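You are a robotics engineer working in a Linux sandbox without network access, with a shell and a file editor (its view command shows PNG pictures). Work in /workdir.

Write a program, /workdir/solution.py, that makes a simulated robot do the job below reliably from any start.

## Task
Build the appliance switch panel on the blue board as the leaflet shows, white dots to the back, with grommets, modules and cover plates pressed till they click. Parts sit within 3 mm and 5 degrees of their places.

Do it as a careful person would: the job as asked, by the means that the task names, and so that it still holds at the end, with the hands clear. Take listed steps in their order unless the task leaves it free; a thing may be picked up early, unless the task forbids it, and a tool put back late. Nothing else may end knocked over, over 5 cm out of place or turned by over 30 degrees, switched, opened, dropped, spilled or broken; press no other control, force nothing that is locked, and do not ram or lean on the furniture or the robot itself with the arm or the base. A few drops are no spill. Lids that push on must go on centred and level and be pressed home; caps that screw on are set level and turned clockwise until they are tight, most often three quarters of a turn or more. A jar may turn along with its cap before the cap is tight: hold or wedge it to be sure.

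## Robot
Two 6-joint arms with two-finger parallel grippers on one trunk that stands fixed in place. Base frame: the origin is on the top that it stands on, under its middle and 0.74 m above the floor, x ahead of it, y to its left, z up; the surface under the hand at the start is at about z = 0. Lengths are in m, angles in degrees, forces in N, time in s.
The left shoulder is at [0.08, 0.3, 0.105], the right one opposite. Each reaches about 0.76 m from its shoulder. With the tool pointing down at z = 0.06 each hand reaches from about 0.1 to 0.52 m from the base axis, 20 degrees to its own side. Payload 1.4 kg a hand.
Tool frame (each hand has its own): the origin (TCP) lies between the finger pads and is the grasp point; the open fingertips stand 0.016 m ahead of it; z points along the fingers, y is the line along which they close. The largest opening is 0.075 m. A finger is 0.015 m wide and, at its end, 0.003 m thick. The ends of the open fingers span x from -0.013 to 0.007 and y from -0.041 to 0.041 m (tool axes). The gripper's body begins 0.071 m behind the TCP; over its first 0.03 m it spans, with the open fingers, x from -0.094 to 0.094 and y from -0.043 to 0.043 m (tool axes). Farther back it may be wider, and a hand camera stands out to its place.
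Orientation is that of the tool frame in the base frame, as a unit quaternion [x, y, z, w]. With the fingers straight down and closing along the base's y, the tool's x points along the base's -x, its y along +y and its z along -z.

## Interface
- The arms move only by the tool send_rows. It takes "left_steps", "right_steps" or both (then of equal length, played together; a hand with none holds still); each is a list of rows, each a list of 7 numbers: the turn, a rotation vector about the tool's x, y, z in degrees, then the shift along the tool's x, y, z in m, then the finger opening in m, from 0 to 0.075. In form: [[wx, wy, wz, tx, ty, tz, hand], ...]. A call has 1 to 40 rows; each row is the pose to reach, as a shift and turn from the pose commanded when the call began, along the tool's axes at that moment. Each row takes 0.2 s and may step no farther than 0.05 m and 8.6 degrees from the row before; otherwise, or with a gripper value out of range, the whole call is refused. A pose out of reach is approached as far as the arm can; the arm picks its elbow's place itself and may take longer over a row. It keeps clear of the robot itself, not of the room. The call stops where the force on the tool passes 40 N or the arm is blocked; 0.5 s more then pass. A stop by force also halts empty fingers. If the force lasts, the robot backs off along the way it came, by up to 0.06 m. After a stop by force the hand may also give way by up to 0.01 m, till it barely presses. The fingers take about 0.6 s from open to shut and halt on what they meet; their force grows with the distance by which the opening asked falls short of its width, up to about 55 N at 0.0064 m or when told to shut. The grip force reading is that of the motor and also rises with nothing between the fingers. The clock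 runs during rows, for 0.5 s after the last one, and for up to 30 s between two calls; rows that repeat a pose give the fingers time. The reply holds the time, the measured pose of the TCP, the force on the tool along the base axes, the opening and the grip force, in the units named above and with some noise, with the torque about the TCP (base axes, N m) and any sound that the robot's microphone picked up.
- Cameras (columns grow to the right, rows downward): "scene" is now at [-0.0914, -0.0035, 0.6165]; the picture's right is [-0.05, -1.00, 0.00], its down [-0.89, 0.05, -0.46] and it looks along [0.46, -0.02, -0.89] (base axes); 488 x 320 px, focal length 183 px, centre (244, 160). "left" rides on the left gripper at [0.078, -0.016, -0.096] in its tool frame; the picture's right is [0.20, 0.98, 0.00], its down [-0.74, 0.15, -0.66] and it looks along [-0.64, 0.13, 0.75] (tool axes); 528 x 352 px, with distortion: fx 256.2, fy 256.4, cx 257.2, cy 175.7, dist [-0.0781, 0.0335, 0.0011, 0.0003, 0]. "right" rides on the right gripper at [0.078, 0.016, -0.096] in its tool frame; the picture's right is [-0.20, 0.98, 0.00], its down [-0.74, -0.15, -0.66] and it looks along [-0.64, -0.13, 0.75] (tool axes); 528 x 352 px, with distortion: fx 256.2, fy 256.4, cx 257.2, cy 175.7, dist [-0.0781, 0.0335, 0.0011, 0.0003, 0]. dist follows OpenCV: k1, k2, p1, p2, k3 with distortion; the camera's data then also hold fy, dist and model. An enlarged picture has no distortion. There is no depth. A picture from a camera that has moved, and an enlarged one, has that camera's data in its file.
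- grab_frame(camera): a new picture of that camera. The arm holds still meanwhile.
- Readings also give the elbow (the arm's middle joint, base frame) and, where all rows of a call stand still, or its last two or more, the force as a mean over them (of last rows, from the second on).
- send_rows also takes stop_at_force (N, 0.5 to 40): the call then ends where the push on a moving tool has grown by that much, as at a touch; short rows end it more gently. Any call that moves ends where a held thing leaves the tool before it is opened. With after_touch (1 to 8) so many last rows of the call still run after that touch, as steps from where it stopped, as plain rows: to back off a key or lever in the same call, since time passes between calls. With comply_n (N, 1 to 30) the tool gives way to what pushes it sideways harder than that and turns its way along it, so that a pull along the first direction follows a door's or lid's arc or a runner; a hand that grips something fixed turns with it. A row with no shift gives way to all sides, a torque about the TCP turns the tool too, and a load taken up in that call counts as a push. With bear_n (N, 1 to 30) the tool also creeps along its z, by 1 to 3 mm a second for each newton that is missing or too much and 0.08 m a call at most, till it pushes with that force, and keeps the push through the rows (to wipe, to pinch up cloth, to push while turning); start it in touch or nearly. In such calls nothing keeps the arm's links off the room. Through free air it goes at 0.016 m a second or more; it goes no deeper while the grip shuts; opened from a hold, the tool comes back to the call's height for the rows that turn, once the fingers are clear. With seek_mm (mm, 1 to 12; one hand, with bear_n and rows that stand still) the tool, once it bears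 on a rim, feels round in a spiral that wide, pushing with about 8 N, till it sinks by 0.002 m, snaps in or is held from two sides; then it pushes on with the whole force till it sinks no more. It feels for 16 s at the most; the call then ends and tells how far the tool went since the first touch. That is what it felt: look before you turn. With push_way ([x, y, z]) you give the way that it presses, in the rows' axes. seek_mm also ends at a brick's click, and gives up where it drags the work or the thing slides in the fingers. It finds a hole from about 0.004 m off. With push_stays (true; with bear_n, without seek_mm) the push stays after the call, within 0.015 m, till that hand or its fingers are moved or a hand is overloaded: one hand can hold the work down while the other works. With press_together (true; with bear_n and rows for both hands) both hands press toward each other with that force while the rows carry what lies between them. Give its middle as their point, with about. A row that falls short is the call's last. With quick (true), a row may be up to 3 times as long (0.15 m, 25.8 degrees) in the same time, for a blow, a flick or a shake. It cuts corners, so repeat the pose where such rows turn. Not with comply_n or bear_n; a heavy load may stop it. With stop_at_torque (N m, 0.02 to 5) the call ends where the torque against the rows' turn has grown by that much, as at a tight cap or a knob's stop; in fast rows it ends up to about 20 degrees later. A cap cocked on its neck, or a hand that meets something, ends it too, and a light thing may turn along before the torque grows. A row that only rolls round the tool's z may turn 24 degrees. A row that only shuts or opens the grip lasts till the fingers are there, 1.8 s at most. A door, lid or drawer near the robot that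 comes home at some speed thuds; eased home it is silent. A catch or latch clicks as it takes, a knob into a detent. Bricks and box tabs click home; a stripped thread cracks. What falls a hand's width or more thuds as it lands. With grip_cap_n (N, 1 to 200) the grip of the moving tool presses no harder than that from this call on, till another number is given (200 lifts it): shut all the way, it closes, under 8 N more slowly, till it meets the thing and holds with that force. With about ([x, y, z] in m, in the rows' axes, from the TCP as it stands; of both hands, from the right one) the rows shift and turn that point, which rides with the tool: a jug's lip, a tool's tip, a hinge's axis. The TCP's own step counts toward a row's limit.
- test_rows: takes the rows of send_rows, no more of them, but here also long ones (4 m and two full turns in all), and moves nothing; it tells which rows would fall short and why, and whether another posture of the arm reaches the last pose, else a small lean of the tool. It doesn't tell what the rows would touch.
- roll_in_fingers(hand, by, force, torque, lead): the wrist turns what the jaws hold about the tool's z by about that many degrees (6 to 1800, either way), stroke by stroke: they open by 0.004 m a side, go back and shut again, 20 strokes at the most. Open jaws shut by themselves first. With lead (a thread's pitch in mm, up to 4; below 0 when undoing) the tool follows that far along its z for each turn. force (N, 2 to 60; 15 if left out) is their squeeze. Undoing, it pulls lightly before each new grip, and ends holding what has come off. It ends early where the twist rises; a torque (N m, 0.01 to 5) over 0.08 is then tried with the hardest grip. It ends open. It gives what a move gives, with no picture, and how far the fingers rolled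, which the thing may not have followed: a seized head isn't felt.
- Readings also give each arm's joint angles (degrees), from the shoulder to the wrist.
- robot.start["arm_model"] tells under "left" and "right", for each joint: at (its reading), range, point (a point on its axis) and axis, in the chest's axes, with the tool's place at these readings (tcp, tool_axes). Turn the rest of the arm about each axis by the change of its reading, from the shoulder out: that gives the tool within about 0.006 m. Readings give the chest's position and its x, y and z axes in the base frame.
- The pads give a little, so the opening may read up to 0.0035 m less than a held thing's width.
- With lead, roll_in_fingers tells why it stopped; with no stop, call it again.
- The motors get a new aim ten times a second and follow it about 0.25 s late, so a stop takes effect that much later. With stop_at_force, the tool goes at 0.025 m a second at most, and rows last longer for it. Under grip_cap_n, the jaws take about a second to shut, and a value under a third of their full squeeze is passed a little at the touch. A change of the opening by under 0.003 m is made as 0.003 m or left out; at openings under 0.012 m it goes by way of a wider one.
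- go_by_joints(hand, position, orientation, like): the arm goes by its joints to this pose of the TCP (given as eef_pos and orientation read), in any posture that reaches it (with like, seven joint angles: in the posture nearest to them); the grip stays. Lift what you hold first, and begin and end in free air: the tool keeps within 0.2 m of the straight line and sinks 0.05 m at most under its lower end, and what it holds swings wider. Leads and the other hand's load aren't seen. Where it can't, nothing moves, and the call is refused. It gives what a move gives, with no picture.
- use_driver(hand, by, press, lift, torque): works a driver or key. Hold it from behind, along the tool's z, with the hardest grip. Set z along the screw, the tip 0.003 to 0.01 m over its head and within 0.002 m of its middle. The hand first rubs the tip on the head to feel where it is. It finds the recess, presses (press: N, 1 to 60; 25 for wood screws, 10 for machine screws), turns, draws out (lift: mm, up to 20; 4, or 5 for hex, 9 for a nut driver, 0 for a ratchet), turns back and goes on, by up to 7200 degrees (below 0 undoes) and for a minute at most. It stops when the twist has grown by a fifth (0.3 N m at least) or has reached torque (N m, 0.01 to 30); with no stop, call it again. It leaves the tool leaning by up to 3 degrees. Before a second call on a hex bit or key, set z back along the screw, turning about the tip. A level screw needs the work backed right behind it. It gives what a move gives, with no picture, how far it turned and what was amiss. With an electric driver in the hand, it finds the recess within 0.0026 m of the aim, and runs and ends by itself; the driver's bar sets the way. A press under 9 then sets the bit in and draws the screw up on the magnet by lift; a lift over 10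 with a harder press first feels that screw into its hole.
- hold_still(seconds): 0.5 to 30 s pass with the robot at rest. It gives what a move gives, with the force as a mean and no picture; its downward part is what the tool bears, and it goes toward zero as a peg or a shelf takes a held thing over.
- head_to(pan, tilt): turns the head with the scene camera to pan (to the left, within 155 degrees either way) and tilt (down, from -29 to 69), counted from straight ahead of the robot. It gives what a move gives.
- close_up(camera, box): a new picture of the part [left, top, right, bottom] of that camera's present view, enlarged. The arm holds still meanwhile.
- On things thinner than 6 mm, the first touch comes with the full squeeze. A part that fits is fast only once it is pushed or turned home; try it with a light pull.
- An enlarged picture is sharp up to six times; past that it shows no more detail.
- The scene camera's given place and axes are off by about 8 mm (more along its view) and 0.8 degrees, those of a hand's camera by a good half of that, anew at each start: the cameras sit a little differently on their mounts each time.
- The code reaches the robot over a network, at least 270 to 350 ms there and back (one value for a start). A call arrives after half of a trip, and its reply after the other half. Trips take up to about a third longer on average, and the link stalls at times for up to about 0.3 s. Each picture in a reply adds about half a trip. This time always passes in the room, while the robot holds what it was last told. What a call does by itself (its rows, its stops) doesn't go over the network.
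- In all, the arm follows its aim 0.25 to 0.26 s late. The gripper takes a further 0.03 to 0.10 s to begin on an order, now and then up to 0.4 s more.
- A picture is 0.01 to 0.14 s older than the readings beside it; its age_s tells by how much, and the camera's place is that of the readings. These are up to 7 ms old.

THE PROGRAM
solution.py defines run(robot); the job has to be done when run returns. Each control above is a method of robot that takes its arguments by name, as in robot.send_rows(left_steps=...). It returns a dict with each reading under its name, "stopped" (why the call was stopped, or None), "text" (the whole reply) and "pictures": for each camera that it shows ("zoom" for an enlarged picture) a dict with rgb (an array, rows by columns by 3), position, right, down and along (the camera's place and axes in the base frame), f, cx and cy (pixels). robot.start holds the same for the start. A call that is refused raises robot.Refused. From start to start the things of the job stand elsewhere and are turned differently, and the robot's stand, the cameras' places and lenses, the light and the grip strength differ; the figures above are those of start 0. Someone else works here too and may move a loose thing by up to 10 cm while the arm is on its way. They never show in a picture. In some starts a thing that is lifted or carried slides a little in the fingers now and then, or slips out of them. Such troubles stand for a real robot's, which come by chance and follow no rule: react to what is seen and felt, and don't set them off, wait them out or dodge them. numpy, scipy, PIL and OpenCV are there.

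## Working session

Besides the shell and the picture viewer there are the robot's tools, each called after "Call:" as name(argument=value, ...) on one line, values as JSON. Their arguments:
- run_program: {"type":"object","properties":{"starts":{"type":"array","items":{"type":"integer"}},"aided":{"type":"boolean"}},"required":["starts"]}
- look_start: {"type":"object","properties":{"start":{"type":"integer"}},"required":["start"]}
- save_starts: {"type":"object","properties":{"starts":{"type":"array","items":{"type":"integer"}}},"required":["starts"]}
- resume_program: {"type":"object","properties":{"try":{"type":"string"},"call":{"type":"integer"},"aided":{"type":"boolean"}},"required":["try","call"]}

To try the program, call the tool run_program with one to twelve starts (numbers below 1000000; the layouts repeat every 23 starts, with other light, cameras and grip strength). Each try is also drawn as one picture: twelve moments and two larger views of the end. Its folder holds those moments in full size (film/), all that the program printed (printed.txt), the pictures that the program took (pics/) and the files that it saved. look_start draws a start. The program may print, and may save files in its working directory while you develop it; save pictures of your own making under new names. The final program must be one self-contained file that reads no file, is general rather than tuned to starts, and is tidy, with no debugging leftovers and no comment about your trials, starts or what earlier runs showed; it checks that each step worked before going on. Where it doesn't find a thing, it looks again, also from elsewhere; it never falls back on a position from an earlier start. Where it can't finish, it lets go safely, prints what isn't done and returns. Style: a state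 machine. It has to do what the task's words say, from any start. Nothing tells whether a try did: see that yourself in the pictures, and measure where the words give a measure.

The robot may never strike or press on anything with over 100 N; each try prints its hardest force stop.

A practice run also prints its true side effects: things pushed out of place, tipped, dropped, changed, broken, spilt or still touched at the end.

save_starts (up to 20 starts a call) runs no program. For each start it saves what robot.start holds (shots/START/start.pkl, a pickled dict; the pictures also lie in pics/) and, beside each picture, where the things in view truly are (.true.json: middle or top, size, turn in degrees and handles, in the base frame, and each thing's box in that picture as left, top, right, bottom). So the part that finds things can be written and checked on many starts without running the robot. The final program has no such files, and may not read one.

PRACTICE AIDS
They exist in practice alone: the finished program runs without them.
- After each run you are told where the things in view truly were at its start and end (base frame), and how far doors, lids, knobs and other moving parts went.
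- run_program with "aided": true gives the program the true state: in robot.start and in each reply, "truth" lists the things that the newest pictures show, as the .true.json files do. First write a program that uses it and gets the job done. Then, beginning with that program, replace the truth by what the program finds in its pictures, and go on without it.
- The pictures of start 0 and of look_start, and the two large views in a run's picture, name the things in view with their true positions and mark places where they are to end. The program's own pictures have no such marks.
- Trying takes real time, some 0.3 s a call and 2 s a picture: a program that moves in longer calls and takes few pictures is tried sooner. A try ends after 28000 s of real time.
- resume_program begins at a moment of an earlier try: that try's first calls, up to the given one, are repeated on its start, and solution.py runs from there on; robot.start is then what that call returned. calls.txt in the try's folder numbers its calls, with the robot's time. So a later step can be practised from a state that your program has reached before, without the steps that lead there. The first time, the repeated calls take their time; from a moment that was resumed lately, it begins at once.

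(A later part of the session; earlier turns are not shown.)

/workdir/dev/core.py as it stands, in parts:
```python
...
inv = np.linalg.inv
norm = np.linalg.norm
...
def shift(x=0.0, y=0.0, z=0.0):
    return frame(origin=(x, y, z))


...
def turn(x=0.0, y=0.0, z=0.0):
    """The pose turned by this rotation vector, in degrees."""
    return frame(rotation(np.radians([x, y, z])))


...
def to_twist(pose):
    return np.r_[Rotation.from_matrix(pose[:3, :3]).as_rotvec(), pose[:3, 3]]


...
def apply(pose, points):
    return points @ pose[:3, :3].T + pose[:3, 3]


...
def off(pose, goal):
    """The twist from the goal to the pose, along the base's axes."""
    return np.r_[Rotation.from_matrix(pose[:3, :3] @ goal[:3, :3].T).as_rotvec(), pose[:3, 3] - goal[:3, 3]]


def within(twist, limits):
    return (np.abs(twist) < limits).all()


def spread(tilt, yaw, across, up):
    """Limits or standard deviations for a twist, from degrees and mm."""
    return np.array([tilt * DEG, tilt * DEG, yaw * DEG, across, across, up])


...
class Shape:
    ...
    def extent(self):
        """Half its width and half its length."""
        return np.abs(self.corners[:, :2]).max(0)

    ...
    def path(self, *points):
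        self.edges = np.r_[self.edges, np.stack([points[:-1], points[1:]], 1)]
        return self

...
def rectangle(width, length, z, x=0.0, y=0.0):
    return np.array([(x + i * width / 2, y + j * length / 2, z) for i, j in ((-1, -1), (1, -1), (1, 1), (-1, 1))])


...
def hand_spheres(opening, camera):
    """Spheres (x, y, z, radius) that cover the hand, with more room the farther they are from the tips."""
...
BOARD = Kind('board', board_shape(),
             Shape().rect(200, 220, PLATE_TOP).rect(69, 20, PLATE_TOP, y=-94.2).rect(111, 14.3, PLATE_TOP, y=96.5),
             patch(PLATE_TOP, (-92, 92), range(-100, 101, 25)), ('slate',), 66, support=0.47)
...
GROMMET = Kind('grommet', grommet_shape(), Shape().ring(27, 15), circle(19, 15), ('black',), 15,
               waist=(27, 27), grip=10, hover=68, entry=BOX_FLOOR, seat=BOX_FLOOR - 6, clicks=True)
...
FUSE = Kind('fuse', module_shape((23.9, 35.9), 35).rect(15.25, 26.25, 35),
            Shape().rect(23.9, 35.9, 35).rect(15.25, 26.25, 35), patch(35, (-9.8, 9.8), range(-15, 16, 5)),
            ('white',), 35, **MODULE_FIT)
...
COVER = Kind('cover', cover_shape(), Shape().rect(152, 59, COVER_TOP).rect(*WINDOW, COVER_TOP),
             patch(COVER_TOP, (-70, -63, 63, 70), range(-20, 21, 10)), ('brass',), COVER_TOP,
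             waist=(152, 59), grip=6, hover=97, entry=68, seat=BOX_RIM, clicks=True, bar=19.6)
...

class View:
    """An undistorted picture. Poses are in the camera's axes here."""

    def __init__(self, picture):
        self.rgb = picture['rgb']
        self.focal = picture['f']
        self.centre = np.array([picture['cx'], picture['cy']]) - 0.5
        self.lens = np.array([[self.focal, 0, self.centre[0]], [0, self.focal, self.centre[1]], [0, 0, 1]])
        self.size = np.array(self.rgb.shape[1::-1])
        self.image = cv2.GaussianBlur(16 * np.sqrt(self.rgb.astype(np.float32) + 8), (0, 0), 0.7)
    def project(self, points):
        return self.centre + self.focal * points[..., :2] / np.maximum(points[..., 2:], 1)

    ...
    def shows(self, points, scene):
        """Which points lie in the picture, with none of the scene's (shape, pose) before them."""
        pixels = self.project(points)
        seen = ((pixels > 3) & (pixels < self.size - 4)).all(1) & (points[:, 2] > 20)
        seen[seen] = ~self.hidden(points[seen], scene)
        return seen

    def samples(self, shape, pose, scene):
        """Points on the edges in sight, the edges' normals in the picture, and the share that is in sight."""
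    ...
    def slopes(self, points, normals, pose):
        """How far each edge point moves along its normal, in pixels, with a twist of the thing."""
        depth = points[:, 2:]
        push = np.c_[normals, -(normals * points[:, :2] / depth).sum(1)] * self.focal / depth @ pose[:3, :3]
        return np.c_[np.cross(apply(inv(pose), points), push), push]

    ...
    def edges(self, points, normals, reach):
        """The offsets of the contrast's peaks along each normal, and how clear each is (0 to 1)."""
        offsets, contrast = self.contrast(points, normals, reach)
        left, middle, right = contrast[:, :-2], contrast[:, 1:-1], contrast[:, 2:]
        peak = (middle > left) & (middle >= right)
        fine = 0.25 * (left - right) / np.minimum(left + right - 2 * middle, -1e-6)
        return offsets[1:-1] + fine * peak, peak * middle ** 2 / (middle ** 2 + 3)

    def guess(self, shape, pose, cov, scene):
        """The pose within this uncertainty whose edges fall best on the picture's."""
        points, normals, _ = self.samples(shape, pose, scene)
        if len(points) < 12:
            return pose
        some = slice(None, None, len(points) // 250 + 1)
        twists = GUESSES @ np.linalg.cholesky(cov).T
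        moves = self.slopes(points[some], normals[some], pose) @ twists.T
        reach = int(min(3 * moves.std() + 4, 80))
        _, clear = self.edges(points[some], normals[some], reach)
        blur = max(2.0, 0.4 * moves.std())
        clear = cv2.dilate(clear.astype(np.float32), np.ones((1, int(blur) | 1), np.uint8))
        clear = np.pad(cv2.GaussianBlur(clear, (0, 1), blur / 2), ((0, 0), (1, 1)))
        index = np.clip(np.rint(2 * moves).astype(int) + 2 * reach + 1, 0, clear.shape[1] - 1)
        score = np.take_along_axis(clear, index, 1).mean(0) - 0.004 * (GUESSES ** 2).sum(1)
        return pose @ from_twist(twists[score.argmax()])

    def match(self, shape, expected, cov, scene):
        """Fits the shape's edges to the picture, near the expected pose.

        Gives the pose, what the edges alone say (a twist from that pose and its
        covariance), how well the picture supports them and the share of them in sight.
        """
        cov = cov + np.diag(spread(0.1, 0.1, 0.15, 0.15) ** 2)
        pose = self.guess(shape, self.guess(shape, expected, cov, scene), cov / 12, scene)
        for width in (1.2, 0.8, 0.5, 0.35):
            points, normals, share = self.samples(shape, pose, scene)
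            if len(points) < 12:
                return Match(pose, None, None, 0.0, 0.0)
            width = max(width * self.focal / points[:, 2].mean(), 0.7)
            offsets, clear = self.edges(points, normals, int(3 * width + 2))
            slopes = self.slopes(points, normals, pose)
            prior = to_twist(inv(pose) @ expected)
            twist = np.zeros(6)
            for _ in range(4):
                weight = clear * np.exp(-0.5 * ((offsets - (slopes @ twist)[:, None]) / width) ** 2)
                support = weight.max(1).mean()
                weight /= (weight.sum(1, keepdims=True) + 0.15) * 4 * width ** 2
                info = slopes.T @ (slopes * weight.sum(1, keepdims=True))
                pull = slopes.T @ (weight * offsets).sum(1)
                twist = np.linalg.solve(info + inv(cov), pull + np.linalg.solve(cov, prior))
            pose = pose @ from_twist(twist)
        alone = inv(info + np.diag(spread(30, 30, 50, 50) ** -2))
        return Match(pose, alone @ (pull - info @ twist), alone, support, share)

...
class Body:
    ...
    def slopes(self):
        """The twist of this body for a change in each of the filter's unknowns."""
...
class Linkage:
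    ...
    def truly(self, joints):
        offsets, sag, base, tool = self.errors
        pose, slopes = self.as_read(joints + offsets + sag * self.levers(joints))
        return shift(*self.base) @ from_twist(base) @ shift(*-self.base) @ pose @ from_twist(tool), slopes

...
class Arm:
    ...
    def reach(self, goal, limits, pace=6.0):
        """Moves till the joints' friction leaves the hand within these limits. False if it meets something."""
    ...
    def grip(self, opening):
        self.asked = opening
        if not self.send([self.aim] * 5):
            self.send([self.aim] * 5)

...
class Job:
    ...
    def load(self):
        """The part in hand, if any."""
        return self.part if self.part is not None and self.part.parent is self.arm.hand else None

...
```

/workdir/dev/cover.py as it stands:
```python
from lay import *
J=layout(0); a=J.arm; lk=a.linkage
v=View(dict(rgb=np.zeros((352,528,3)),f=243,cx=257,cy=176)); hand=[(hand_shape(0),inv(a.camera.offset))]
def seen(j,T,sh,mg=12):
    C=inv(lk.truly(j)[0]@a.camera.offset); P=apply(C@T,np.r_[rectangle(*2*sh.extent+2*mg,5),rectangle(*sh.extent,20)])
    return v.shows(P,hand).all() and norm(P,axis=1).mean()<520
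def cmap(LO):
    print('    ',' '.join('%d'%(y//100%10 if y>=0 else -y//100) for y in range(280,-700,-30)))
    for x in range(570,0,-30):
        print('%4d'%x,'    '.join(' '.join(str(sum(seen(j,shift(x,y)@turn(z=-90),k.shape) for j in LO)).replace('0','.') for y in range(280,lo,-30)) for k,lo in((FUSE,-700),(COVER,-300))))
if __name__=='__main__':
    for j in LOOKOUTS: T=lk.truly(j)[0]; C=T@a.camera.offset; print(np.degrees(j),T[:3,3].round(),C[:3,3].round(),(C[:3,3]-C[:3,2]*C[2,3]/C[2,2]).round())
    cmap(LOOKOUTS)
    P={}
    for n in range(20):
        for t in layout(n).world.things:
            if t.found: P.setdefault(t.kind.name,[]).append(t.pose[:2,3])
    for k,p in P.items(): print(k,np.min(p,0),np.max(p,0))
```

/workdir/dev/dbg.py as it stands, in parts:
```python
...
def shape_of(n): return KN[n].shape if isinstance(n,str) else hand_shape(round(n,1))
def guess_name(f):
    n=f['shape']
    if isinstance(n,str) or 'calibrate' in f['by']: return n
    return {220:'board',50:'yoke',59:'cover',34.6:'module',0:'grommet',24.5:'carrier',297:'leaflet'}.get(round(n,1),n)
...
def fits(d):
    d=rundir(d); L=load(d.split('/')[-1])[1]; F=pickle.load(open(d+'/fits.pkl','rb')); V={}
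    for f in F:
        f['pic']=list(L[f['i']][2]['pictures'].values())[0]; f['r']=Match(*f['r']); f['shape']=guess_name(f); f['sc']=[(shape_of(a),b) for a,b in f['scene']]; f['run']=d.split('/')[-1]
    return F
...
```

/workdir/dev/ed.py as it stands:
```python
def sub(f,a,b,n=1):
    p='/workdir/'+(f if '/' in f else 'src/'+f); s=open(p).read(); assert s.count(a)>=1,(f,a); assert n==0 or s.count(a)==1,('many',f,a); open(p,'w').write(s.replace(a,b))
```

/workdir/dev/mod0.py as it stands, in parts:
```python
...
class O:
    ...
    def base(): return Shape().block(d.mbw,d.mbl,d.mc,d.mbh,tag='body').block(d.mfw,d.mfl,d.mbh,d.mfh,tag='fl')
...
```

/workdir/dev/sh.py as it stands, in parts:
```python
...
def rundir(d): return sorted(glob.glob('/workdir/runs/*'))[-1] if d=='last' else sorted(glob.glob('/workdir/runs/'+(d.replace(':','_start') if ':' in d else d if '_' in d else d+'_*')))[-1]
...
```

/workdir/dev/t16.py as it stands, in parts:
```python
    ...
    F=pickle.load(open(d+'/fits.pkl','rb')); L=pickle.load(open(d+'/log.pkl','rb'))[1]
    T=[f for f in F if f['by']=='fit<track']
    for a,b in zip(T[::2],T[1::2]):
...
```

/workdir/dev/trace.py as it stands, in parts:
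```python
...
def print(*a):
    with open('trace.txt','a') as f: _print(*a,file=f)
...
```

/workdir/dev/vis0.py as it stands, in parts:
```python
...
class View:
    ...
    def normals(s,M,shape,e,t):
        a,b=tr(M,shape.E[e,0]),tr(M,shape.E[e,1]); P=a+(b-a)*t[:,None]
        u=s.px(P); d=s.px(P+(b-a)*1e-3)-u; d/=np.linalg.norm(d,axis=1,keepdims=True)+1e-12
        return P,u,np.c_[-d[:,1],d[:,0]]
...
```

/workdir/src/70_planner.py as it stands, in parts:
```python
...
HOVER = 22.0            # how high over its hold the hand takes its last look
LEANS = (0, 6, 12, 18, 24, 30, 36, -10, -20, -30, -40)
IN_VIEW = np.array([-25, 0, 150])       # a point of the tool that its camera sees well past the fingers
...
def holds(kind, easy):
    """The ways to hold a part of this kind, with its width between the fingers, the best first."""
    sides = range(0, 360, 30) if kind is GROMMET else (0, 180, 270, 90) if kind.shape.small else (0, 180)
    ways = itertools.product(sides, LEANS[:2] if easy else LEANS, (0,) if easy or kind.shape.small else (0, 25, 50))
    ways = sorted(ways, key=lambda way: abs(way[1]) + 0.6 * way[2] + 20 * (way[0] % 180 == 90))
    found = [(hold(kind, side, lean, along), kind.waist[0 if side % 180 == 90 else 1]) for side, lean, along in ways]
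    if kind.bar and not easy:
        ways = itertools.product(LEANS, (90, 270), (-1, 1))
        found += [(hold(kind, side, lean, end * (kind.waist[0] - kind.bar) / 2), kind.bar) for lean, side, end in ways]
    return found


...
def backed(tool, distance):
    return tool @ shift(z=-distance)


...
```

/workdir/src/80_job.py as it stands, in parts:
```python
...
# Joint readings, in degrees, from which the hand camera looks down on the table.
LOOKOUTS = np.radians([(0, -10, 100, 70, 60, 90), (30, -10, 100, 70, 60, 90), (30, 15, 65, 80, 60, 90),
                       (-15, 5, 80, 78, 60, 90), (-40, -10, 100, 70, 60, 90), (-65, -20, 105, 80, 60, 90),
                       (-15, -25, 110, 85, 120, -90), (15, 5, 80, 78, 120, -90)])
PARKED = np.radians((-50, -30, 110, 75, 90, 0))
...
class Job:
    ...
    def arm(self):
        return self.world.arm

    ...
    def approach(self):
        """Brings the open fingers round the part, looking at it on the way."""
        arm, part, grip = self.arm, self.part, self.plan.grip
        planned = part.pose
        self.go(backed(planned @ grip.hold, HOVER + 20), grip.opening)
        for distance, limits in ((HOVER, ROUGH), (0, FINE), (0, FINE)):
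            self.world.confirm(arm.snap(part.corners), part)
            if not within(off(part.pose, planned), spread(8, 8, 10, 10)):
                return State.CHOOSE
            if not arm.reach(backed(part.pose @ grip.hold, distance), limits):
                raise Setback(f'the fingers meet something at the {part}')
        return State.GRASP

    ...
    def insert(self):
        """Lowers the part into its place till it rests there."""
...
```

```bash
cd /workdir/dev && export OMP_NUM_THREADS=1 && cat > cover2.py <<'E'
from cover import *
rng=np.random.default_rng(1)
items=[(FUSE,x,y,1 if y<-130 else .3) for x in range(90,560,30) for y in range(-660,200,30) if np.hypot(x-60,y+300)>70 and np.hypot(x-60,y+300)<620 and np.hypot(x,y)>100 and not(x>520 and -330<y<60)]
items+=[(COVER,x,y,2 if y>-110 else .5) for x in range(90,590,30) for y in range(-400,230,30) if (x>160 or -130<y<130) and not(x>520 and y<0)]
items+=[(BOARD,x,y,4) for x in range(260,420,30) for y in range(-280,-20,30)]
pts=np.array([apply(shift(x,y)@turn(z=-90),np.r_[rectangle(*2*k.shape.extent+(24 if k is not BOARD else -30),5),rectangle(*k.shape.extent,20),rectangle(2*k.shape.extent[0],0,10)[:2],rectangle(0,2*k.shape.extent[1],10)[1:3]]) for k,x,y,w in items]); w=np.array([i[3] for i in items])
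mask=np.ones((352,528),bool); yy,xx=np.mgrid[:352,:528]; rays=np.stack([(xx-v.centre[0])/v.focal,(yy-v.centre[1])/v.focal,1+0*xx],-1).reshape(-1,3)*400
mask=v.shows(rays,hand).reshape(352,528); mask[290:,130:470]=False
def vis(j):
    C=inv(lk.truly(j)[0]@a.camera.offset); P=apply(C,pts.reshape(-1,3)); px=np.rint(v.project(P)).astype(int); ok=((px>=0)&(px<(528,352))).all(1); px=np.clip(px,0,(527,351))
    return (ok&mask[px[:,1],px[:,0]]).reshape(len(items),-1).all(1)&(norm(P,axis=1).reshape(len(items),-1).mean(1)<500)
sp=hand_spheres(75,a.camera.offset); C=[]
while len(C)<6000:
    j=np.radians([5*rng.integers(-16,13),5*rng.integers(-7,7),5*rng.integers(11,25),5*rng.integers(6,18),10*rng.integers(5,14),30*rng.integers(-3,4)]); T=lk.truly(j)[0]; Cm=T@a.camera.offset; P=apply(T,sp[:,:3])
    if 225<T[2,3] and 320<Cm[2,3]<400 and Cm[2,2]<-.93 and P[:,0].max()<440 and norm(P[:,:2],axis=1).min()>150 and P[:,1].max()<120 and norm(P[:,:2]-lk.base[:2],axis=1).min()>120: C.append((j,vis(j)))
V=np.array([c[1] for c in C]); gain=np.array([1,.35,.05,0,0,0,0,0,0,0,0])
def best(S): n=V[S].sum(0).astype(int); return int((V@(w*gain[n])).argmax())
S=[]
for k in range(8): S.append(best(S))
for it in range(4):
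    for k in range(8): S[k]=best(S[:k]+S[k+1:])
O=[]
while S:
    n=V[O].sum(0); k=max(S,key=lambda s:(V[s]*w*(n==0)).sum()); O.append(k); S.remove(k)
LO=[C[k][0] for k in O]
for k,j in enumerate(LO): T=lk.truly(j)[0]; Cm=T@a.camera.offset; print(tuple(int(round(x)) for x in np.degrees(j)),T[:3,3].round(),Cm[:3,3].round(),(Cm[:3,3]-Cm[:3,2]*Cm[2,3]/Cm[2,2]).round(),'%.2f'%((V[O[:k+1]].any(0)*w).sum()/w.sum()))
cmap(LO); n=V[O].sum(0); print([n[i] for i,it in enumerate(items) if it[0] is BOARD])
E
python3 cover2.py
```

```text
Still running in the background as job /tmp/bash_jobs.1000/46adf9cba576 (pid 7126).
```

```bash
cd /workdir/dev && export OMP_NUM_THREADS=1 && kill -- -$(cat /tmp/bash_jobs.1000/46adf9cba576/pid); sed -i 's/^while len(C)<6000:/t0=time.time()\nwhile len(C)<6000 and time.time()-t0<150:/; s/^V=np.array/print(len(C)); V=np.array/' cover2.py && sed -i 's/5\*rng.integers(6,18),10\*rng.integers(5,14),30\*rng.integers(-3,4)\]); T=/5*rng.integers(6,18),10*rng.integers(5,14),30*rng.integers(-3,4)])\n    if not(30<np.degrees(j[1]+j[2]+j[3])-100<110): continue\n    T=/' cover2.py && timeout 400 python3 cover2.py
```

```text
770
(-45, 5, 85, 85, 50, 90) [ 374. -415.  256.] [ 376. -421.  381.] [ 362. -410.    0.] 0.31
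(30, 20, 65, 80, 50, 90) [331.  19. 267.] [318.   9. 391.] [363.  32.   0.] 0.54
(10, -20, 110, 85, 50, 90) [ 222. -128.  241.] [ 228. -130.  366.] [ 212. -135.    0.] 0.69
(-15, -5, 95, 80, 130, -90) [ 286. -506.  258.] [ 250. -494.  377.] [ 367. -522.    0.] 0.78
(-55, -20, 110, 85, 50, 90) [ 284. -375.  241.] [ 285. -381.  366.] [ 274. -369.    0.] 0.83
(35, 5, 85, 80, 50, 90) [240.  -2. 258.] [237.  -7. 383.] [251.  -0.   0.] 0.88
(-10, -25, 110, 70, 50, 90) [ 301. -200.  269.] [ 264. -196.  388.] [ 383. -220.    0.] 0.91
(55, -20, 110, 85, 130, -90) [ 284. -225.  241.] [ 266. -246.  363.] [ 311. -178.    0.] 0.94
     2 2 2 1 1 1 1 0 0 0 0 0 0 1 1 1 2 2 2 2 3 3 3 4 4 4 5 5 5 5 6 6 6
 570 . 1 1 1 1 2 2 2 2 1 3 2 2 2 2 2 2 2 1 1 1 2 2 1 1 1 2 3 3 3 2 2 2    . 1 1 1 1 1 2 1 . . 1 2 2 2 2 2 1 1 1 1
 540 1 1 1 2 2 2 2 3 3 5 3 3 3 3 3 3 3 3 2 2 2 2 2 2 1 2 3 3 3 3 2 2 2    . 1 1 1 2 2 2 2 . 2 2 3 3 3 3 3 1 1 1 1
 510 1 1 2 2 2 2 2 3 4 4 3 3 3 3 3 3 3 3 3 2 2 2 3 2 2 2 2 3 3 3 3 2 2    1 1 2 2 2 2 2 1 1 2 2 3 3 3 3 3 2 1 1 1
 480 1 2 2 2 2 2 2 4 4 4 4 3 3 3 3 3 4 4 3 3 2 2 2 2 2 2 2 3 3 3 3 2 2    1 2 2 2 2 2 2 1 2 2 2 3 3 3 3 3 2 1 . 1
 450 2 2 2 2 2 2 2 4 3 4 4 3 3 3 3 4 4 3 3 3 3 2 2 2 2 2 2 2 3 3 3 3 2    1 2 2 2 2 2 1 2 2 2 2 3 3 3 3 2 1 2 2 1
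 420 2 2 2 2 2 2 3 4 3 4 3 3 3 4 3 3 4 4 3 3 3 2 1 1 2 2 2 2 2 3 3 3 2    1 2 2 2 2 1 2 2 1 2 2 3 3 2 2 2 2 2 3 2
 390 2 2 2 2 2 2 3 3 3 4 3 3 4 5 5 4 4 4 3 3 3 3 2 1 1 1 1 2 2 2 3 3 2    . 1 2 2 1 1 2 2 1 2 2 3 3 2 3 3 3 3 3 2
 360 2 2 2 2 2 2 3 3 4 4 3 4 5 5 4 3 3 2 3 3 3 2 2 1 1 1 1 1 1 2 2 2 2    . 1 2 2 2 2 1 1 1 2 1 2 1 2 4 2 2 2 1 1
 330 2 2 2 2 2 2 3 3 4 2 3 3 4 4 4 3 2 3 3 3 2 3 1 2 1 1 1 1 1 1 2 2 2    . . 1 2 2 1 1 . . 1 2 2 4 3 2 2 2 2 1 1
 300 1 2 2 2 2 2 1 3 3 2 3 3 4 4 4 3 2 2 3 3 2 2 1 1 1 1 1 2 2 2 2 2 1    . . . 2 1 1 . . . 1 2 3 3 3 2 2 2 2 1 1
 270 . 2 2 2 2 2 2 3 3 3 4 4 5 4 3 3 3 3 3 3 2 2 1 2 2 2 1 2 2 2 1 1 1    . . . 1 2 1 1 1 1 2 2 2 2 3 3 2 2 2 1 2
 240 . 1 2 2 2 2 2 3 3 3 4 4 3 4 4 4 3 4 3 3 2 3 2 2 2 2 2 1 1 1 1 1 1    . . . . 2 2 2 1 1 2 2 2 3 3 3 3 2 2 1 2
 210 . . 2 2 2 2 2 3 3 3 4 4 4 4 4 4 3 4 4 3 2 3 2 2 2 2 1 1 1 1 1 1 1    . . . . 1 2 1 1 1 2 3 3 3 3 3 3 2 2 1 2
 180 . . 1 2 2 2 2 3 4 4 5 5 4 3 4 4 4 4 4 4 2 3 2 2 2 1 1 1 1 1 1 1 .    . . . . . 2 1 2 1 2 2 2 2 3 3 3 3 2 1 2
 150 . . . 2 2 2 2 3 3 4 4 5 5 5 5 5 5 4 4 4 2 3 2 2 1 1 1 1 1 1 1 . .    . . . . . 1 2 2 2 3 3 2 3 4 4 2 3 2 1 2
 120 . . . 1 2 2 2 3 3 3 3 4 5 5 5 5 5 5 4 3 2 3 2 1 1 1 1 1 1 1 1 . .    . . . . . . 2 2 2 3 3 3 3 2 3 3 3 2 1 .
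  90 . . . . 2 2 2 3 3 3 3 3 4 4 4 3 5 4 4 4 2 1 . . 1 1 1 1 1 1 . . .    . . . . . . 1 2 2 3 3 3 2 2 2 2 1 1 . .
  60 . . . . . 2 2 3 3 3 3 3 3 3 3 3 3 3 3 1 1 . . . . . 1 1 1 . . . .    . . . . . . . 2 2 3 2 2 2 2 2 3 2 . . .
  30 . . . . . 2 2 3 3 3 2 2 2 3 3 3 3 3 2 2 . . . . . . . . . . . . .    . . . . . . . 1 1 2 2 2 2 2 2 2 2 1 . .
[np.int64(1), np.int64(1), np.int64(2), np.int64(2), np.int64(2), np.int64(1), np.int64(2), np.int64(2), np.int64(1), np.int64(1), np.int64(1), np.int64(2), np.int64(2), np.int64(2), np.int64(2), np.int64(1), np.int64(1), np.int64(1), np.int64(1), np.int64(2), np.int64(2), np.int64(2), np.int64(2), np.int64(1), np.int64(1), np.int64(1), np.int64(1), np.int64(2), np.int64(2), np.int64(2), np.int64(1), np.int64(1), np.int64(0), np.int64(1), np.int64(2), np.int64(2), np.int64(1), np.int64(1), np.int64(1), np.int64(0), np.int64(0), np.int64(0), np.int64(1), np.int64(1), np.int64(2), np.int64(1), np.int64(1), np.int64(0), np.int64(0), np.int64(0), np.int64(2), np.int64(2), np.int64(2), np.int64(2)]
```

```bash
cd /workdir/dev && export OMP_NUM_THREADS=1 && cat > /tmp/e4.py <<'E'
import sys; sys.path.insert(0,'/workdir/dev')
from ed import sub
sub('80_job.py','''LOOKOUTS = np.radians([(0, -10, 100, 70, 60, 90), (30, -10, 100, 70, 60, 90), (30, 15, 65, 80, 60, 90),
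                       (-15, 5, 80, 78, 60, 90), (-40, -10, 100, 70, 60, 90), (-65, -20, 105, 80, 60, 90),
                       (-15, -25, 110, 85, 120, -90), (15, 5, 80, 78, 120, -90)])''',
'''LOOKOUTS = np.radians([(-10, -25, 110, 70, 50, 90), (-45, 5, 85, 85, 50, 90), (-55, -20, 110, 85, 50, 90),
                       (10, -20, 110, 85, 50, 90), (30, 20, 65, 80, 50, 90), (35, 5, 85, 80, 50, 90),
                       (-15, 5, 80, 78, 60, 90), (-80, -10, 100, 85, 50, 90),
                       (-15, -5, 95, 80, 130, -90), (55, -20, 110, 85, 130, -90)])''')
sub('70_planner.py','LEANS = (0, 6, 12, 18, 24, 30, 36, -10, -20, -30, -40)','LEANS = (0, 6, 12, 18, 24, 30, 36, -10, -20, -30, -37, -44, -50)')
sub('70_planner.py','sides = range(0, 360, 30) if kind is GROMMET','sides = range(0, 360, 15) if kind is GROMMET')
sub('80_job.py','''            if not arm.reach(backed(part.pose @ grip.hold, distance), limits):
''','''            goal = backed(part.pose @ grip.hold, distance)
            if not arm.reach(goal, limits) and not within(off(arm.hand.pose, goal), 3.5 * limits):
''')
E
python3 /tmp/e4.py; python3 build.py; cat > t18.py <<'E'
"""directional support of logged fits"""
from dbg import *
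from collections import defaultdict
def dsup(v,shape,pose,scene):
    P,N,_=v.samples(shape,pose,scene)
    if len(P)<12: return 0,0,0,0,0
    width=max(.35*v.focal/P[:,2].mean(),.7); o,c=v.edges(P,N,int(3*width+2)); s=(c*np.exp(-.5*(o/width)**2)).max(1)
    sl=v.slopes(P,N,pose)[:,3:]; w=sl[:,:2]**2/(sl**2).sum(1,keepdims=True)
    return (s.mean(),*(s@w/(w.sum(0)+1e-9)),*w.sum(0))
R=defaultdict(list); rng=np.random.default_rng(0)
for run in sys.argv[1:]:
    F=fits(run); T=[f for f in F if f['by']=='fit<track'][::2]
    for f in T:
        if f['shape'] in('board','yoke','cover') and rng.random()<.5 or rng.random()<.1:
            v=View(f['pic']); sh=shape_of(f['shape'])
            if f['shape']=='board' and f['i']>(260 if run[:3]=='026' else 200) or f['shape']=='module': continue
            R[run,f['shape']].append((*dsup(v,sh,f['r'].pose,f['sc']),f['i']))
for k,a in R.items():
    a=np.array(a); m=a[:,1:3].min(1); print(k,len(a),'all med %.2f min %.2f | dir med %.2f'%(np.median(a[:,0]),a[:,0].min(),np.median(m)),'worst',a[m.argmin()].round(2))
E
python3 t18.py 027:12 026:4 026:8 026:3 026:0 026:7 027:1 027:18
```

```text
('027:12', 'blank') 2 all med 0.76 min 0.75 | dir med 0.73 worst [  0.77   0.81   0.72 176.48 116.93 110.  ]
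('027:12', 'board') 10 all med 0.87 min 0.83 | dir med 0.43 worst [  0.83   0.33   0.89  94.28 790.21 196.  ]
('027:12', 'grommet') 1 all med 0.75 min 0.75 | dir med 0.75 worst [  0.75   0.75   0.75  52.51  46.28 210.  ]
('026:4', 'board') 15 all med 0.78 min 0.45 | dir med 0.59 worst [  0.55   0.34   0.57 111.53 720.04 256.  ]
('026:4', 'grommet') 1 all med 0.83 min 0.83 | dir med 0.81 worst [  0.83   0.81   0.84  51.45  55.86 104.  ]
('026:4', 'yoke') 33 all med 0.67 min 0.51 | dir med 0.62 worst [  0.51   0.36   0.59 260.18 325.46 144.  ]
('026:8', 'grommet') 2 all med 0.86 min 0.86 | dir med 0.84 worst [  0.86   0.88   0.82  48.8   41.52 122.  ]
('026:8', 'board') 13 all med 0.87 min 0.68 | dir med 0.70 worst [  0.72   0.53   0.76 131.99 622.45 235.  ]
('026:8', 'yoke') 28 all med 0.72 min 0.54 | dir med 0.68 worst [  0.54   0.43   0.61 238.8  341.2  143.  ]
('026:3', 'board') 10 all med 0.87 min 0.57 | dir med 0.70 worst [  0.57   0.44   0.62 214.83 562.35 243.  ]
('026:3', 'yoke') 37 all med 0.80 min 0.49 | dir med 0.75 worst [  0.49   0.59   0.37 268.37 293.34 217.  ]
('026:3', 'carrier') 3 all med 0.82 min 0.75 | dir med 0.79 worst [  0.75   0.76   0.74  67.09  32.18 709.  ]
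('026:3', 'cover') 6 all med 0.82 min 0.80 | dir med 0.80 worst [  0.8    0.74   0.81  73.53 428.75 802.  ]
('026:0', 'grommet') 6 all med 0.83 min 0.83 | dir med 0.80 worst [  0.83   0.79   0.85  37.45  47.26 258.  ]
('026:0', 'board') 7 all med 0.91 min 0.91 | dir med 0.68 worst [  0.91   0.63   0.94  51.93 565.46 250.  ]
('026:0', 'yoke') 48 all med 0.87 min 0.63 | dir med 0.86 worst [  0.63   0.66   0.56 244.4  306.54 327.  ]
('026:0', 'carrier') 5 all med 0.86 min 0.84 | dir med 0.84 worst [  0.84   0.86   0.75  71.74  27.19 966.  ]
('026:0', 'cover') 20 all med 0.83 min 0.60 | dir med 0.78 worst [   0.6     0.74    0.28   28.96  138.03 1123.  ]
('026:7', 'board') 18 all med 0.82 min 0.47 | dir med 0.70 worst [  0.47   0.39   0.54 260.35 654.87 241.  ]
('026:7', 'grommet') 4 all med 0.86 min 0.85 | dir med 0.82 worst [ 0.85  0.88  0.8  49.8  37.44 68.  ]
('026:7', 'yoke') 40 all med 0.90 min 0.79 | dir med 0.87 worst [  0.8    0.76   0.83 230.33 374.4  155.  ]
('026:7', 'carrier') 6 all med 0.90 min 0.89 | dir med 0.88 worst [  0.92   0.95   0.85  86.89  33.85 670.  ]
('026:7', 'cover') 22 all med 0.88 min 0.85 | dir med 0.85 worst [  0.88   0.81   0.91 102.99 196.82 946.  ]
('027:1', 'grommet') 3 all med 0.88 min 0.87 | dir med 0.84 worst [ 0.87  0.9   0.82 48.12 32.89 63.  ]
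('027:1', 'board') 10 all med 0.82 min 0.61 | dir med 0.76 worst [  0.61   0.46   0.66 215.68 575.45 159.  ]
('027:1', 'yoke') 31 all med 0.90 min 0.52 | dir med 0.85 worst [  0.9    0.     0.89   0.   157.29 529.  ]
('027:1', 'switch') 5 all med 0.80 min 0.78 | dir med 0.78 worst [  0.8    0.84   0.75 215.31 175.32 252.  ]
('027:1', 'blank') 2 all med 0.81 min 0.78 | dir med 0.78 worst [  0.78   0.77   0.84 147.23  58.5  399.  ]
('027:1', 'fuse') 5 all med 0.88 min 0.86 | dir med 0.88 worst [  0.86   0.86   0.89 203.94  84.95 450.  ]
('027:1', 'carrier') 1 all med 0.87 min 0.87 | dir med 0.76 worst [  0.87   0.94   0.76  80.44  50.38 716.  ]
('027:1', 'cover') 3 all med 0.89 min 0.88 | dir med 0.89 worst [  0.88   0.76   0.89  50.16  85.17 869.  ]
('027:18', 'grommet') 1 all med 0.02 min 0.02 | dir med 0.02 worst [ 0.02  0.02  0.02 26.22 28.6  56.  ]
('027:18', 'board') 8 all med 0.84 min 0.78 | dir med 0.68 worst [  0.78   0.66   0.83 103.41 357.57 175.  ]
('027:18', 'yoke') 20 all med 0.76 min 0.68 | dir med 0.72 worst [  0.74   0.58   0.75   3.91 163.7  350.  ]
('027:18', 'switch') 4 all med 0.80 min 0.79 | dir med 0.74 worst [  0.79   0.86   0.69 216.28 205.97 258.  ]
('027:18', 'fuse') 1 all med 0.92 min 0.92 | dir med 0.91 worst [  0.92   0.92   0.91 228.05 163.37 500.  ]
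('027:18', 'cover') 2 all med 0.86 min 0.84 | dir med 0.80 worst [  0.84   0.75   0.86  61.38 172.76 822.  ]
```

```bash
cd /workdir/dev && export OMP_NUM_THREADS=1 && cp core.py core_old.py && cat > /tmp/e5.py <<'E'
import sys; sys.path.insert(0,'/workdir/dev')
from ed import sub
sub('30_vision.py','''class View:
''','''def balance(slopes):
    """Weights for edge points that give those across a thing as much say as those along it."""
    telling = slopes[:, 3:5] ** 2 / (slopes[:, 3:] ** 2).sum(1, keepdims=True)
    weights = (telling / (telling.sum(0) + 0.05 * len(slopes))).sum(1) + 0.2 / len(slopes)
    return weights / weights.sum()


class View:
''')
sub('30_vision.py','''        moves = self.slopes(points[some], normals[some], pose) @ twists.T
''','''        slopes = self.slopes(points[some], normals[some], pose)
        moves = slopes @ twists.T
''')
sub('30_vision.py','score = np.take_along_axis(clear, index, 1).mean(0) -','score = balance(slopes) @ np.take_along_axis(clear, index, 1) -')
sub('30_vision.py','support = weight.max(1).mean()','support = balance(slopes) @ weight.max(1)')
sub('30_vision.py','''        pose = self.guess(shape, self.guess(shape, expected, cov, scene), cov / 12, scene)
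''','''        sliding = np.diag(np.diag(cov) * (1e-4, 1e-4, 1e-4, 1, 1e-4, 1e-4))
        pose = expected
        for leeway in (cov, cov / 12) if shape.small else (cov, cov / 12, sliding):
            pose = self.guess(shape, pose, leeway, scene)
''')
E
python3 /tmp/e5.py; python3 build.py; cat > t19.py <<'E'
"""refits logged fits with the present matcher"""
from dbg import *
F=fits(sys.argv[1])
for f in F:
    if str(f['i']) in sys.argv[3:] and f['shape']==sys.argv[2]:
        v=View(f['pic']); cov=f['cov']
        if 'ident' in f['by']: cov=cov+np.diag(spread(0,0,5,0)**2)
        t0=time.time(); r=v.match(shape_of(f['shape']),f['pose'],cov,f['sc']); print(f['i'],f['by'],'%.2f -> %.2f'%(f['r'].support,r.support),'share %.2f'%r.share,to_twist(inv(f['r'].pose)@r.pose)*U,'%.2fs'%(time.time()-t0))
E
python3 t19.py 027:12 board 36 38 64 66 81 82 125 127 132 145; python3 t19.py 027:17 board 7 33 34 36 52 53 70 71 100 101;python3 t19.py 026:4 yoke 19 32 135 137 144 147
```

```text
36 <genexpr><identify 0.78 -> 0.78 share 0.53 [ 0.03 -0.05 -0.    0.04  0.03  0.05] 0.14s
38 identify<discover 0.88 -> 0.88 share 0.53 [ 0.01 -0.02 -0.    0.02  0.01  0.01] 0.20s
64 <genexpr><identify 0.46 -> 0.47 share 0.48 [ 0.4   0.02 -0.03 -0.05  0.22  0.81] 0.11s
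64 <genexpr><identify 0.73 -> 0.72 share 0.68 [ 0.06  0.01 -0.01 -0.02  0.06  0.14] 0.15s
66 identify<discover 0.74 -> 0.71 share 0.68 [ 0.02  0.01 -0.   -0.01  0.02  0.05] 0.16s
64 <genexpr><identify 0.37 -> 0.41 share 0.42 [-1.04 -1.3  -0.02  6.48 -0.77 -3.94] 0.12s
64 <genexpr><identify 0.27 -> 0.23 share 0.97 [ 5.49 -1.48 -1.07  0.08 -5.07 20.69] 0.18s
81 <genexpr><identify 0.39 -> 0.39 share 0.91 [ 0.85 -0.06  0.03  0.13 -6.49  1.45] 0.18s
81 <genexpr><identify 0.60 -> 0.72 share 0.84 [-0.1   0.84 -0.1  -8.64 -0.15 -0.16] 0.19s
82 identify<discover 0.64 -> 0.79 share 0.85 [-0.05  0.31 -0.03 -7.91 -0.15 -0.3 ] 0.20s
125 fit<track 0.82 -> 0.67 share 0.32 [-0.01  0.01 -0.01 -0.27 -0.    0.01] 0.27s
125 fit<track 0.82 -> 0.94 share 0.33 [  0.04   0.05   0.02 -10.72   0.02  -0.04] 0.30s
127 fit<track 0.85 -> 0.72 share 0.17 [-0.    0.   -0.    0.02 -0.    0.01] 0.21s
127 fit<track 0.85 -> 0.76 share 0.17 [-0.01 -0.01 -0.01 -6.43 -0.01  0.02] 0.23s
132 fit<track 0.88 -> 0.76 share 0.16 [ 0.01  0.01  0.01 -0.02  0.   -0.  ] 0.17s
132 fit<track 0.87 -> 0.92 share 0.17 [ 0.05  0.12  0.07 -7.89 -0.   -0.01] 0.21s
145 fit<track 0.83 -> 0.68 share 0.32 [-0.01 -0.   -0.01  0.3  -0.    0.01] 0.21s
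145 fit<track 0.83 -> 0.95 share 0.32 [ 0.04 -0.01  0.01 -8.33  0.02 -0.06] 0.23s
7 <genexpr><identify 0.42 -> 0.59 share 0.92 [  0.87   1.47   0.49   1.29  13.34 -16.76] 0.11s
7 <genexpr><identify 0.42 -> 0.43 share 0.88 [ 0.08 -1.99  0.04 -1.13 -1.67 10.81] 0.09s
7 <genexpr><identify 0.37 -> 0.41 share 0.77 [-2.78  0.83 -0.03 -4.26 -6.06 10.27] 0.09s
7 <genexpr><identify 0.36 -> 0.35 share 0.84 [ 0.79 -0.13  0.19 -0.09  0.14  1.55] 0.08s
33 <genexpr><identify 0.85 -> 0.86 share 0.68 [-0.01 -0.05 -0.01  0.05 -0.03  0.04] 0.09s
34 identify<discover 0.87 -> 0.87 share 0.67 [-0.   -0.02 -0.01  0.02 -0.01  0.01] 0.09s
33 <genexpr><identify 0.43 -> 0.45 share 0.68 [ 0.5  -0.02  0.03  0.    0.   -0.57] 0.09s
33 <genexpr><identify 0.64 -> 0.58 share 0.55 [-0.01 -0.21  0.01  0.16 -0.01  0.14] 0.08s
36 identify<discover 0.59 -> 0.56 share 0.53 [ 0.05  0.09 -0.03  5.39  0.02 -0.18] 0.09s
52 <genexpr><identify 0.88 -> 0.86 share 0.66 [ 0.03  0.01  0.   -0.02  0.03  0.08] 0.08s
53 identify<discover 0.88 -> 0.87 share 0.66 [ 0.02  0.    0.   -0.01  0.01  0.03] 0.10s
52 <genexpr><identify 0.45 -> 0.44 share 0.54 [ 0.41 -1.    0.11  0.34 -0.3  -1.63] 0.07s
70 <genexpr><identify 0.66 -> 0.89 share 0.64 [-0.36  5.28 -0.1  -5.9  -0.05  4.04] 0.09s
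71 identify<discover 0.42 -> 0.59 share 0.67 [ -4.96  -0.86   0.2  -12.14 -12.17 -20.42] 0.12s
70 <genexpr><identify 0.39 -> 0.56 share 0.64 [ -3.33   0.14   1.96  -3.87  -6.55 -10.33] 0.09s
100 <genexpr><identify 0.79 -> 0.89 share 0.75 [-0.05  0.98  0.01 -4.13 -0.03  0.37] 0.08s
101 identify<discover 0.74 -> 0.84 share 0.75 [-0.04 -0.09 -0.07 -4.24 -0.01  0.05] 0.10s
19 fit<track 0.57 -> 0.57 share 1.00 [ 0.    0.01  0.   -0.    0.01  0.04] 0.11s
19 fit<track 0.57 -> 0.57 share 1.00 [0. 0. 0. 0. 0. 0.] 0.11s
32 fit<track 0.36 -> 0.37 share 1.00 [ 0.03 -0.02  0.01  0.01 -0.03 -0.02] 0.11s
32 fit<track 0.53 -> 0.53 share 1.00 [-0.    0.01 -0.   -0.01  0.    0.02] 0.13s
135 fit<track 0.51 -> 0.50 share 0.92 [0.   0.02 0.01 0.02 0.   0.03] 0.13s
135 fit<track 0.51 -> 0.50 share 0.92 [ 0.04 -0.02 -0.01 -0.03  0.01 -0.04] 0.15s
137 fit<track 0.52 -> 0.50 share 0.94 [ 0.01  0.   -0.   -0.02  0.   -0.02] 0.10s
137 fit<track 0.52 -> 0.50 share 0.94 [-0. -0.  0.  0. -0.  0.] 0.12s
144 fit<track 0.51 -> 0.48 share 0.94 [ 0.08  0.04 -0.01 -0.09  0.01 -0.1 ] 0.13s
144 fit<track 0.51 -> 0.48 share 0.94 [-0.02 -0.01  0.    0.05 -0.01  0.06] 0.12s
147 fit<track 0.54 -> 0.51 share 0.94 [ 0.02 -0.01 -0.01  0.02 -0.    0.02] 0.13s
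147 fit<track 0.57 -> 0.53 share 0.94 [-0.32 -0.22  0.5   0.13  0.29  0.24] 0.12s
```

```bash
cd /workdir/dev && export OMP_NUM_THREADS=1 && python3 - <<'E'
from dbg import *
for s in (0,2,3,5,7,10,11,13,6):
    F=pickle.load(open(rundir(f'026:{s}')+'/fits.pkl','rb'))
    print(s,[(f['i'],round(float(f['r'][3]),2)) for f in F if guess_name(f)=='board' and f['by'] in('fit<review','identify<discover') and f['r'][4]>.5 and f['i']>200][-12:])
E
python3 - <<'E'
from dbg import *
import pickle
for s in (0,3,7,9,12,13,15,16,18,1):
    R=pickle.load(open(f'/workdir/runs/027_start{s}/drops.pkl','rb')); print(s,len(R),R[0]['truth'] if s==3 else '')
E
```

```text
0 []
2 [(714, 0.75), (737, 0.73)]
3 [(212, 0.59)]
5 []
7 []
10 []
11 []
13 [(753, 0.73)]
6 [(766, 0.45), (768, 0.46), (771, 0.56), (773, 0.51), (776, 0.51), (779, 0.44), (788, 0.46), (795, 0.47), (798, 0.51), (798, 0.55), (800, 0.49), (803, 0.48)]
0 3 
3 21 [{'name': 'blue mounting board', 'centre': [0.339, -0.136, 0.033], 'size': [0.2, 0.22, 0.066], 'yaw': -88.0, 'tilt': 0, 'foot_top_z': [0.0, 0.066]}, {'name': 'grid yoke', 'centre': [0.104, -0.018, 0.004], 'size': [0.14, 0.05, 0.008], 'yaw': -108.0, 'tilt': 0, 'foot_top_z': [0.0, 0.008]}, {'name': 'grid yoke', 'centre': [0.376, -0.121, 0.06], 'size': [0.14, 0.05, 0.008], 'yaw': -87.0, 'tilt': 0, 'foot_top_z': [0.056, 0.064]}, {'name': 'brown fuse carrier', 'centre': [0.235, -0.387, 0.011], 'size': [0.019, 0.029, 0.022], 'yaw': -55.0, 'tilt': 0, 'foot_top_z': [0.0, 0.022]}, {'name': 'black fuse carrier', 'centre': [0.175, -0.161, 0.011], 'size': [0.019, 0.029, 0.022], 'yaw': -104.0, 'tilt': 0, 'foot_top_z': [0.0, 0.022]}, {'name': 'red fuse carrier', 'centre': [0.217, -0.317, 0.011], 'size': [0.019, 0.029, 0.022], 'yaw': -113.0, 'tilt': 0, 'foot_top_z': [0.0, 0.022]}, {'name':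 'cable grommet', 'centre': [0.379, -0.134, 0.026], 'size': [0.027, 0.027, 0.015], 'yaw': 18.0, 'tilt': 0, 'foot_top_z': [0.018, 0.033]}, {'name': 'brass cover plate', 'centre': [0.398, 0.078, 0.008], 'size': [0.152, 0.059, 0.016], 'yaw': -86.0, 'tilt': 0, 'foot_top_z': [0.0, 0.016]}, {'name': 'cable grommet', 'centre': [0.299, -0.137, 0.026], 'size': [0.027, 0.027, 0.015], 'yaw': -19.0, 'tilt': 0, 'foot_top_z': [0.018, 0.033]}, {'name': 'brass cover plate', 'centre': [0.488, 0.093, 0.008], 'size': [0.152, 0.059, 0.016], 'yaw': -85.0, 'tilt': 0, 'foot_top_z': [0.0, 0.016]}, {'name': 'red switch module', 'centre': [0.477, -0.339, 0.019], 'size': [0.027, 0.042, 0.037], 'yaw': -65.0, 'tilt': 0, 'foot_top_z': [0.0, 0.037]}, {'name': 'green switch module', 'centre': [0.322, -0.271, 0.019], 'size': [0.027, 0.042, 0.037], 'yaw': -96.0, 'tilt': 0, 'foot_top_z': [0.0, 0.037]}, {'name': 'blue switch module', 'centre': [0.501, -0.414, 0.019], 'size': [0.027, 0.042, 0.037], 'yaw': -61.0, 'tilt': 0, 'foot_top_z': [0.0, 0.037]}, {'name': 'yellow switch module', 'centre': [0.319, -0.392, 0.019], 'size': [0.027, 0.042, 0.037], 'yaw': -114.0, 'tilt': 0, 'foot_top_z': [0.0, 0.037]}, {'name': 'grey blank module', 'centre': [0.391, -0.325, 0.018], 'size': [0.027, 0.042, 0.035], 'yaw': -88.0, 'tilt': 0, 'foot_top_z': [0.0, 0.035]}, {'name': 'white fuse module', 'centre': [0.298, -0.321, 0.018], 'size': [0.027, 0.042, 0.035], 'yaw': -75.0, 'tilt': 0, 'foot_top_z': [0.0, 0.035]}]
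7 9 
9 15 
12 12 
13 12 
15 21 
16 18 
18 21 
1 15 
```

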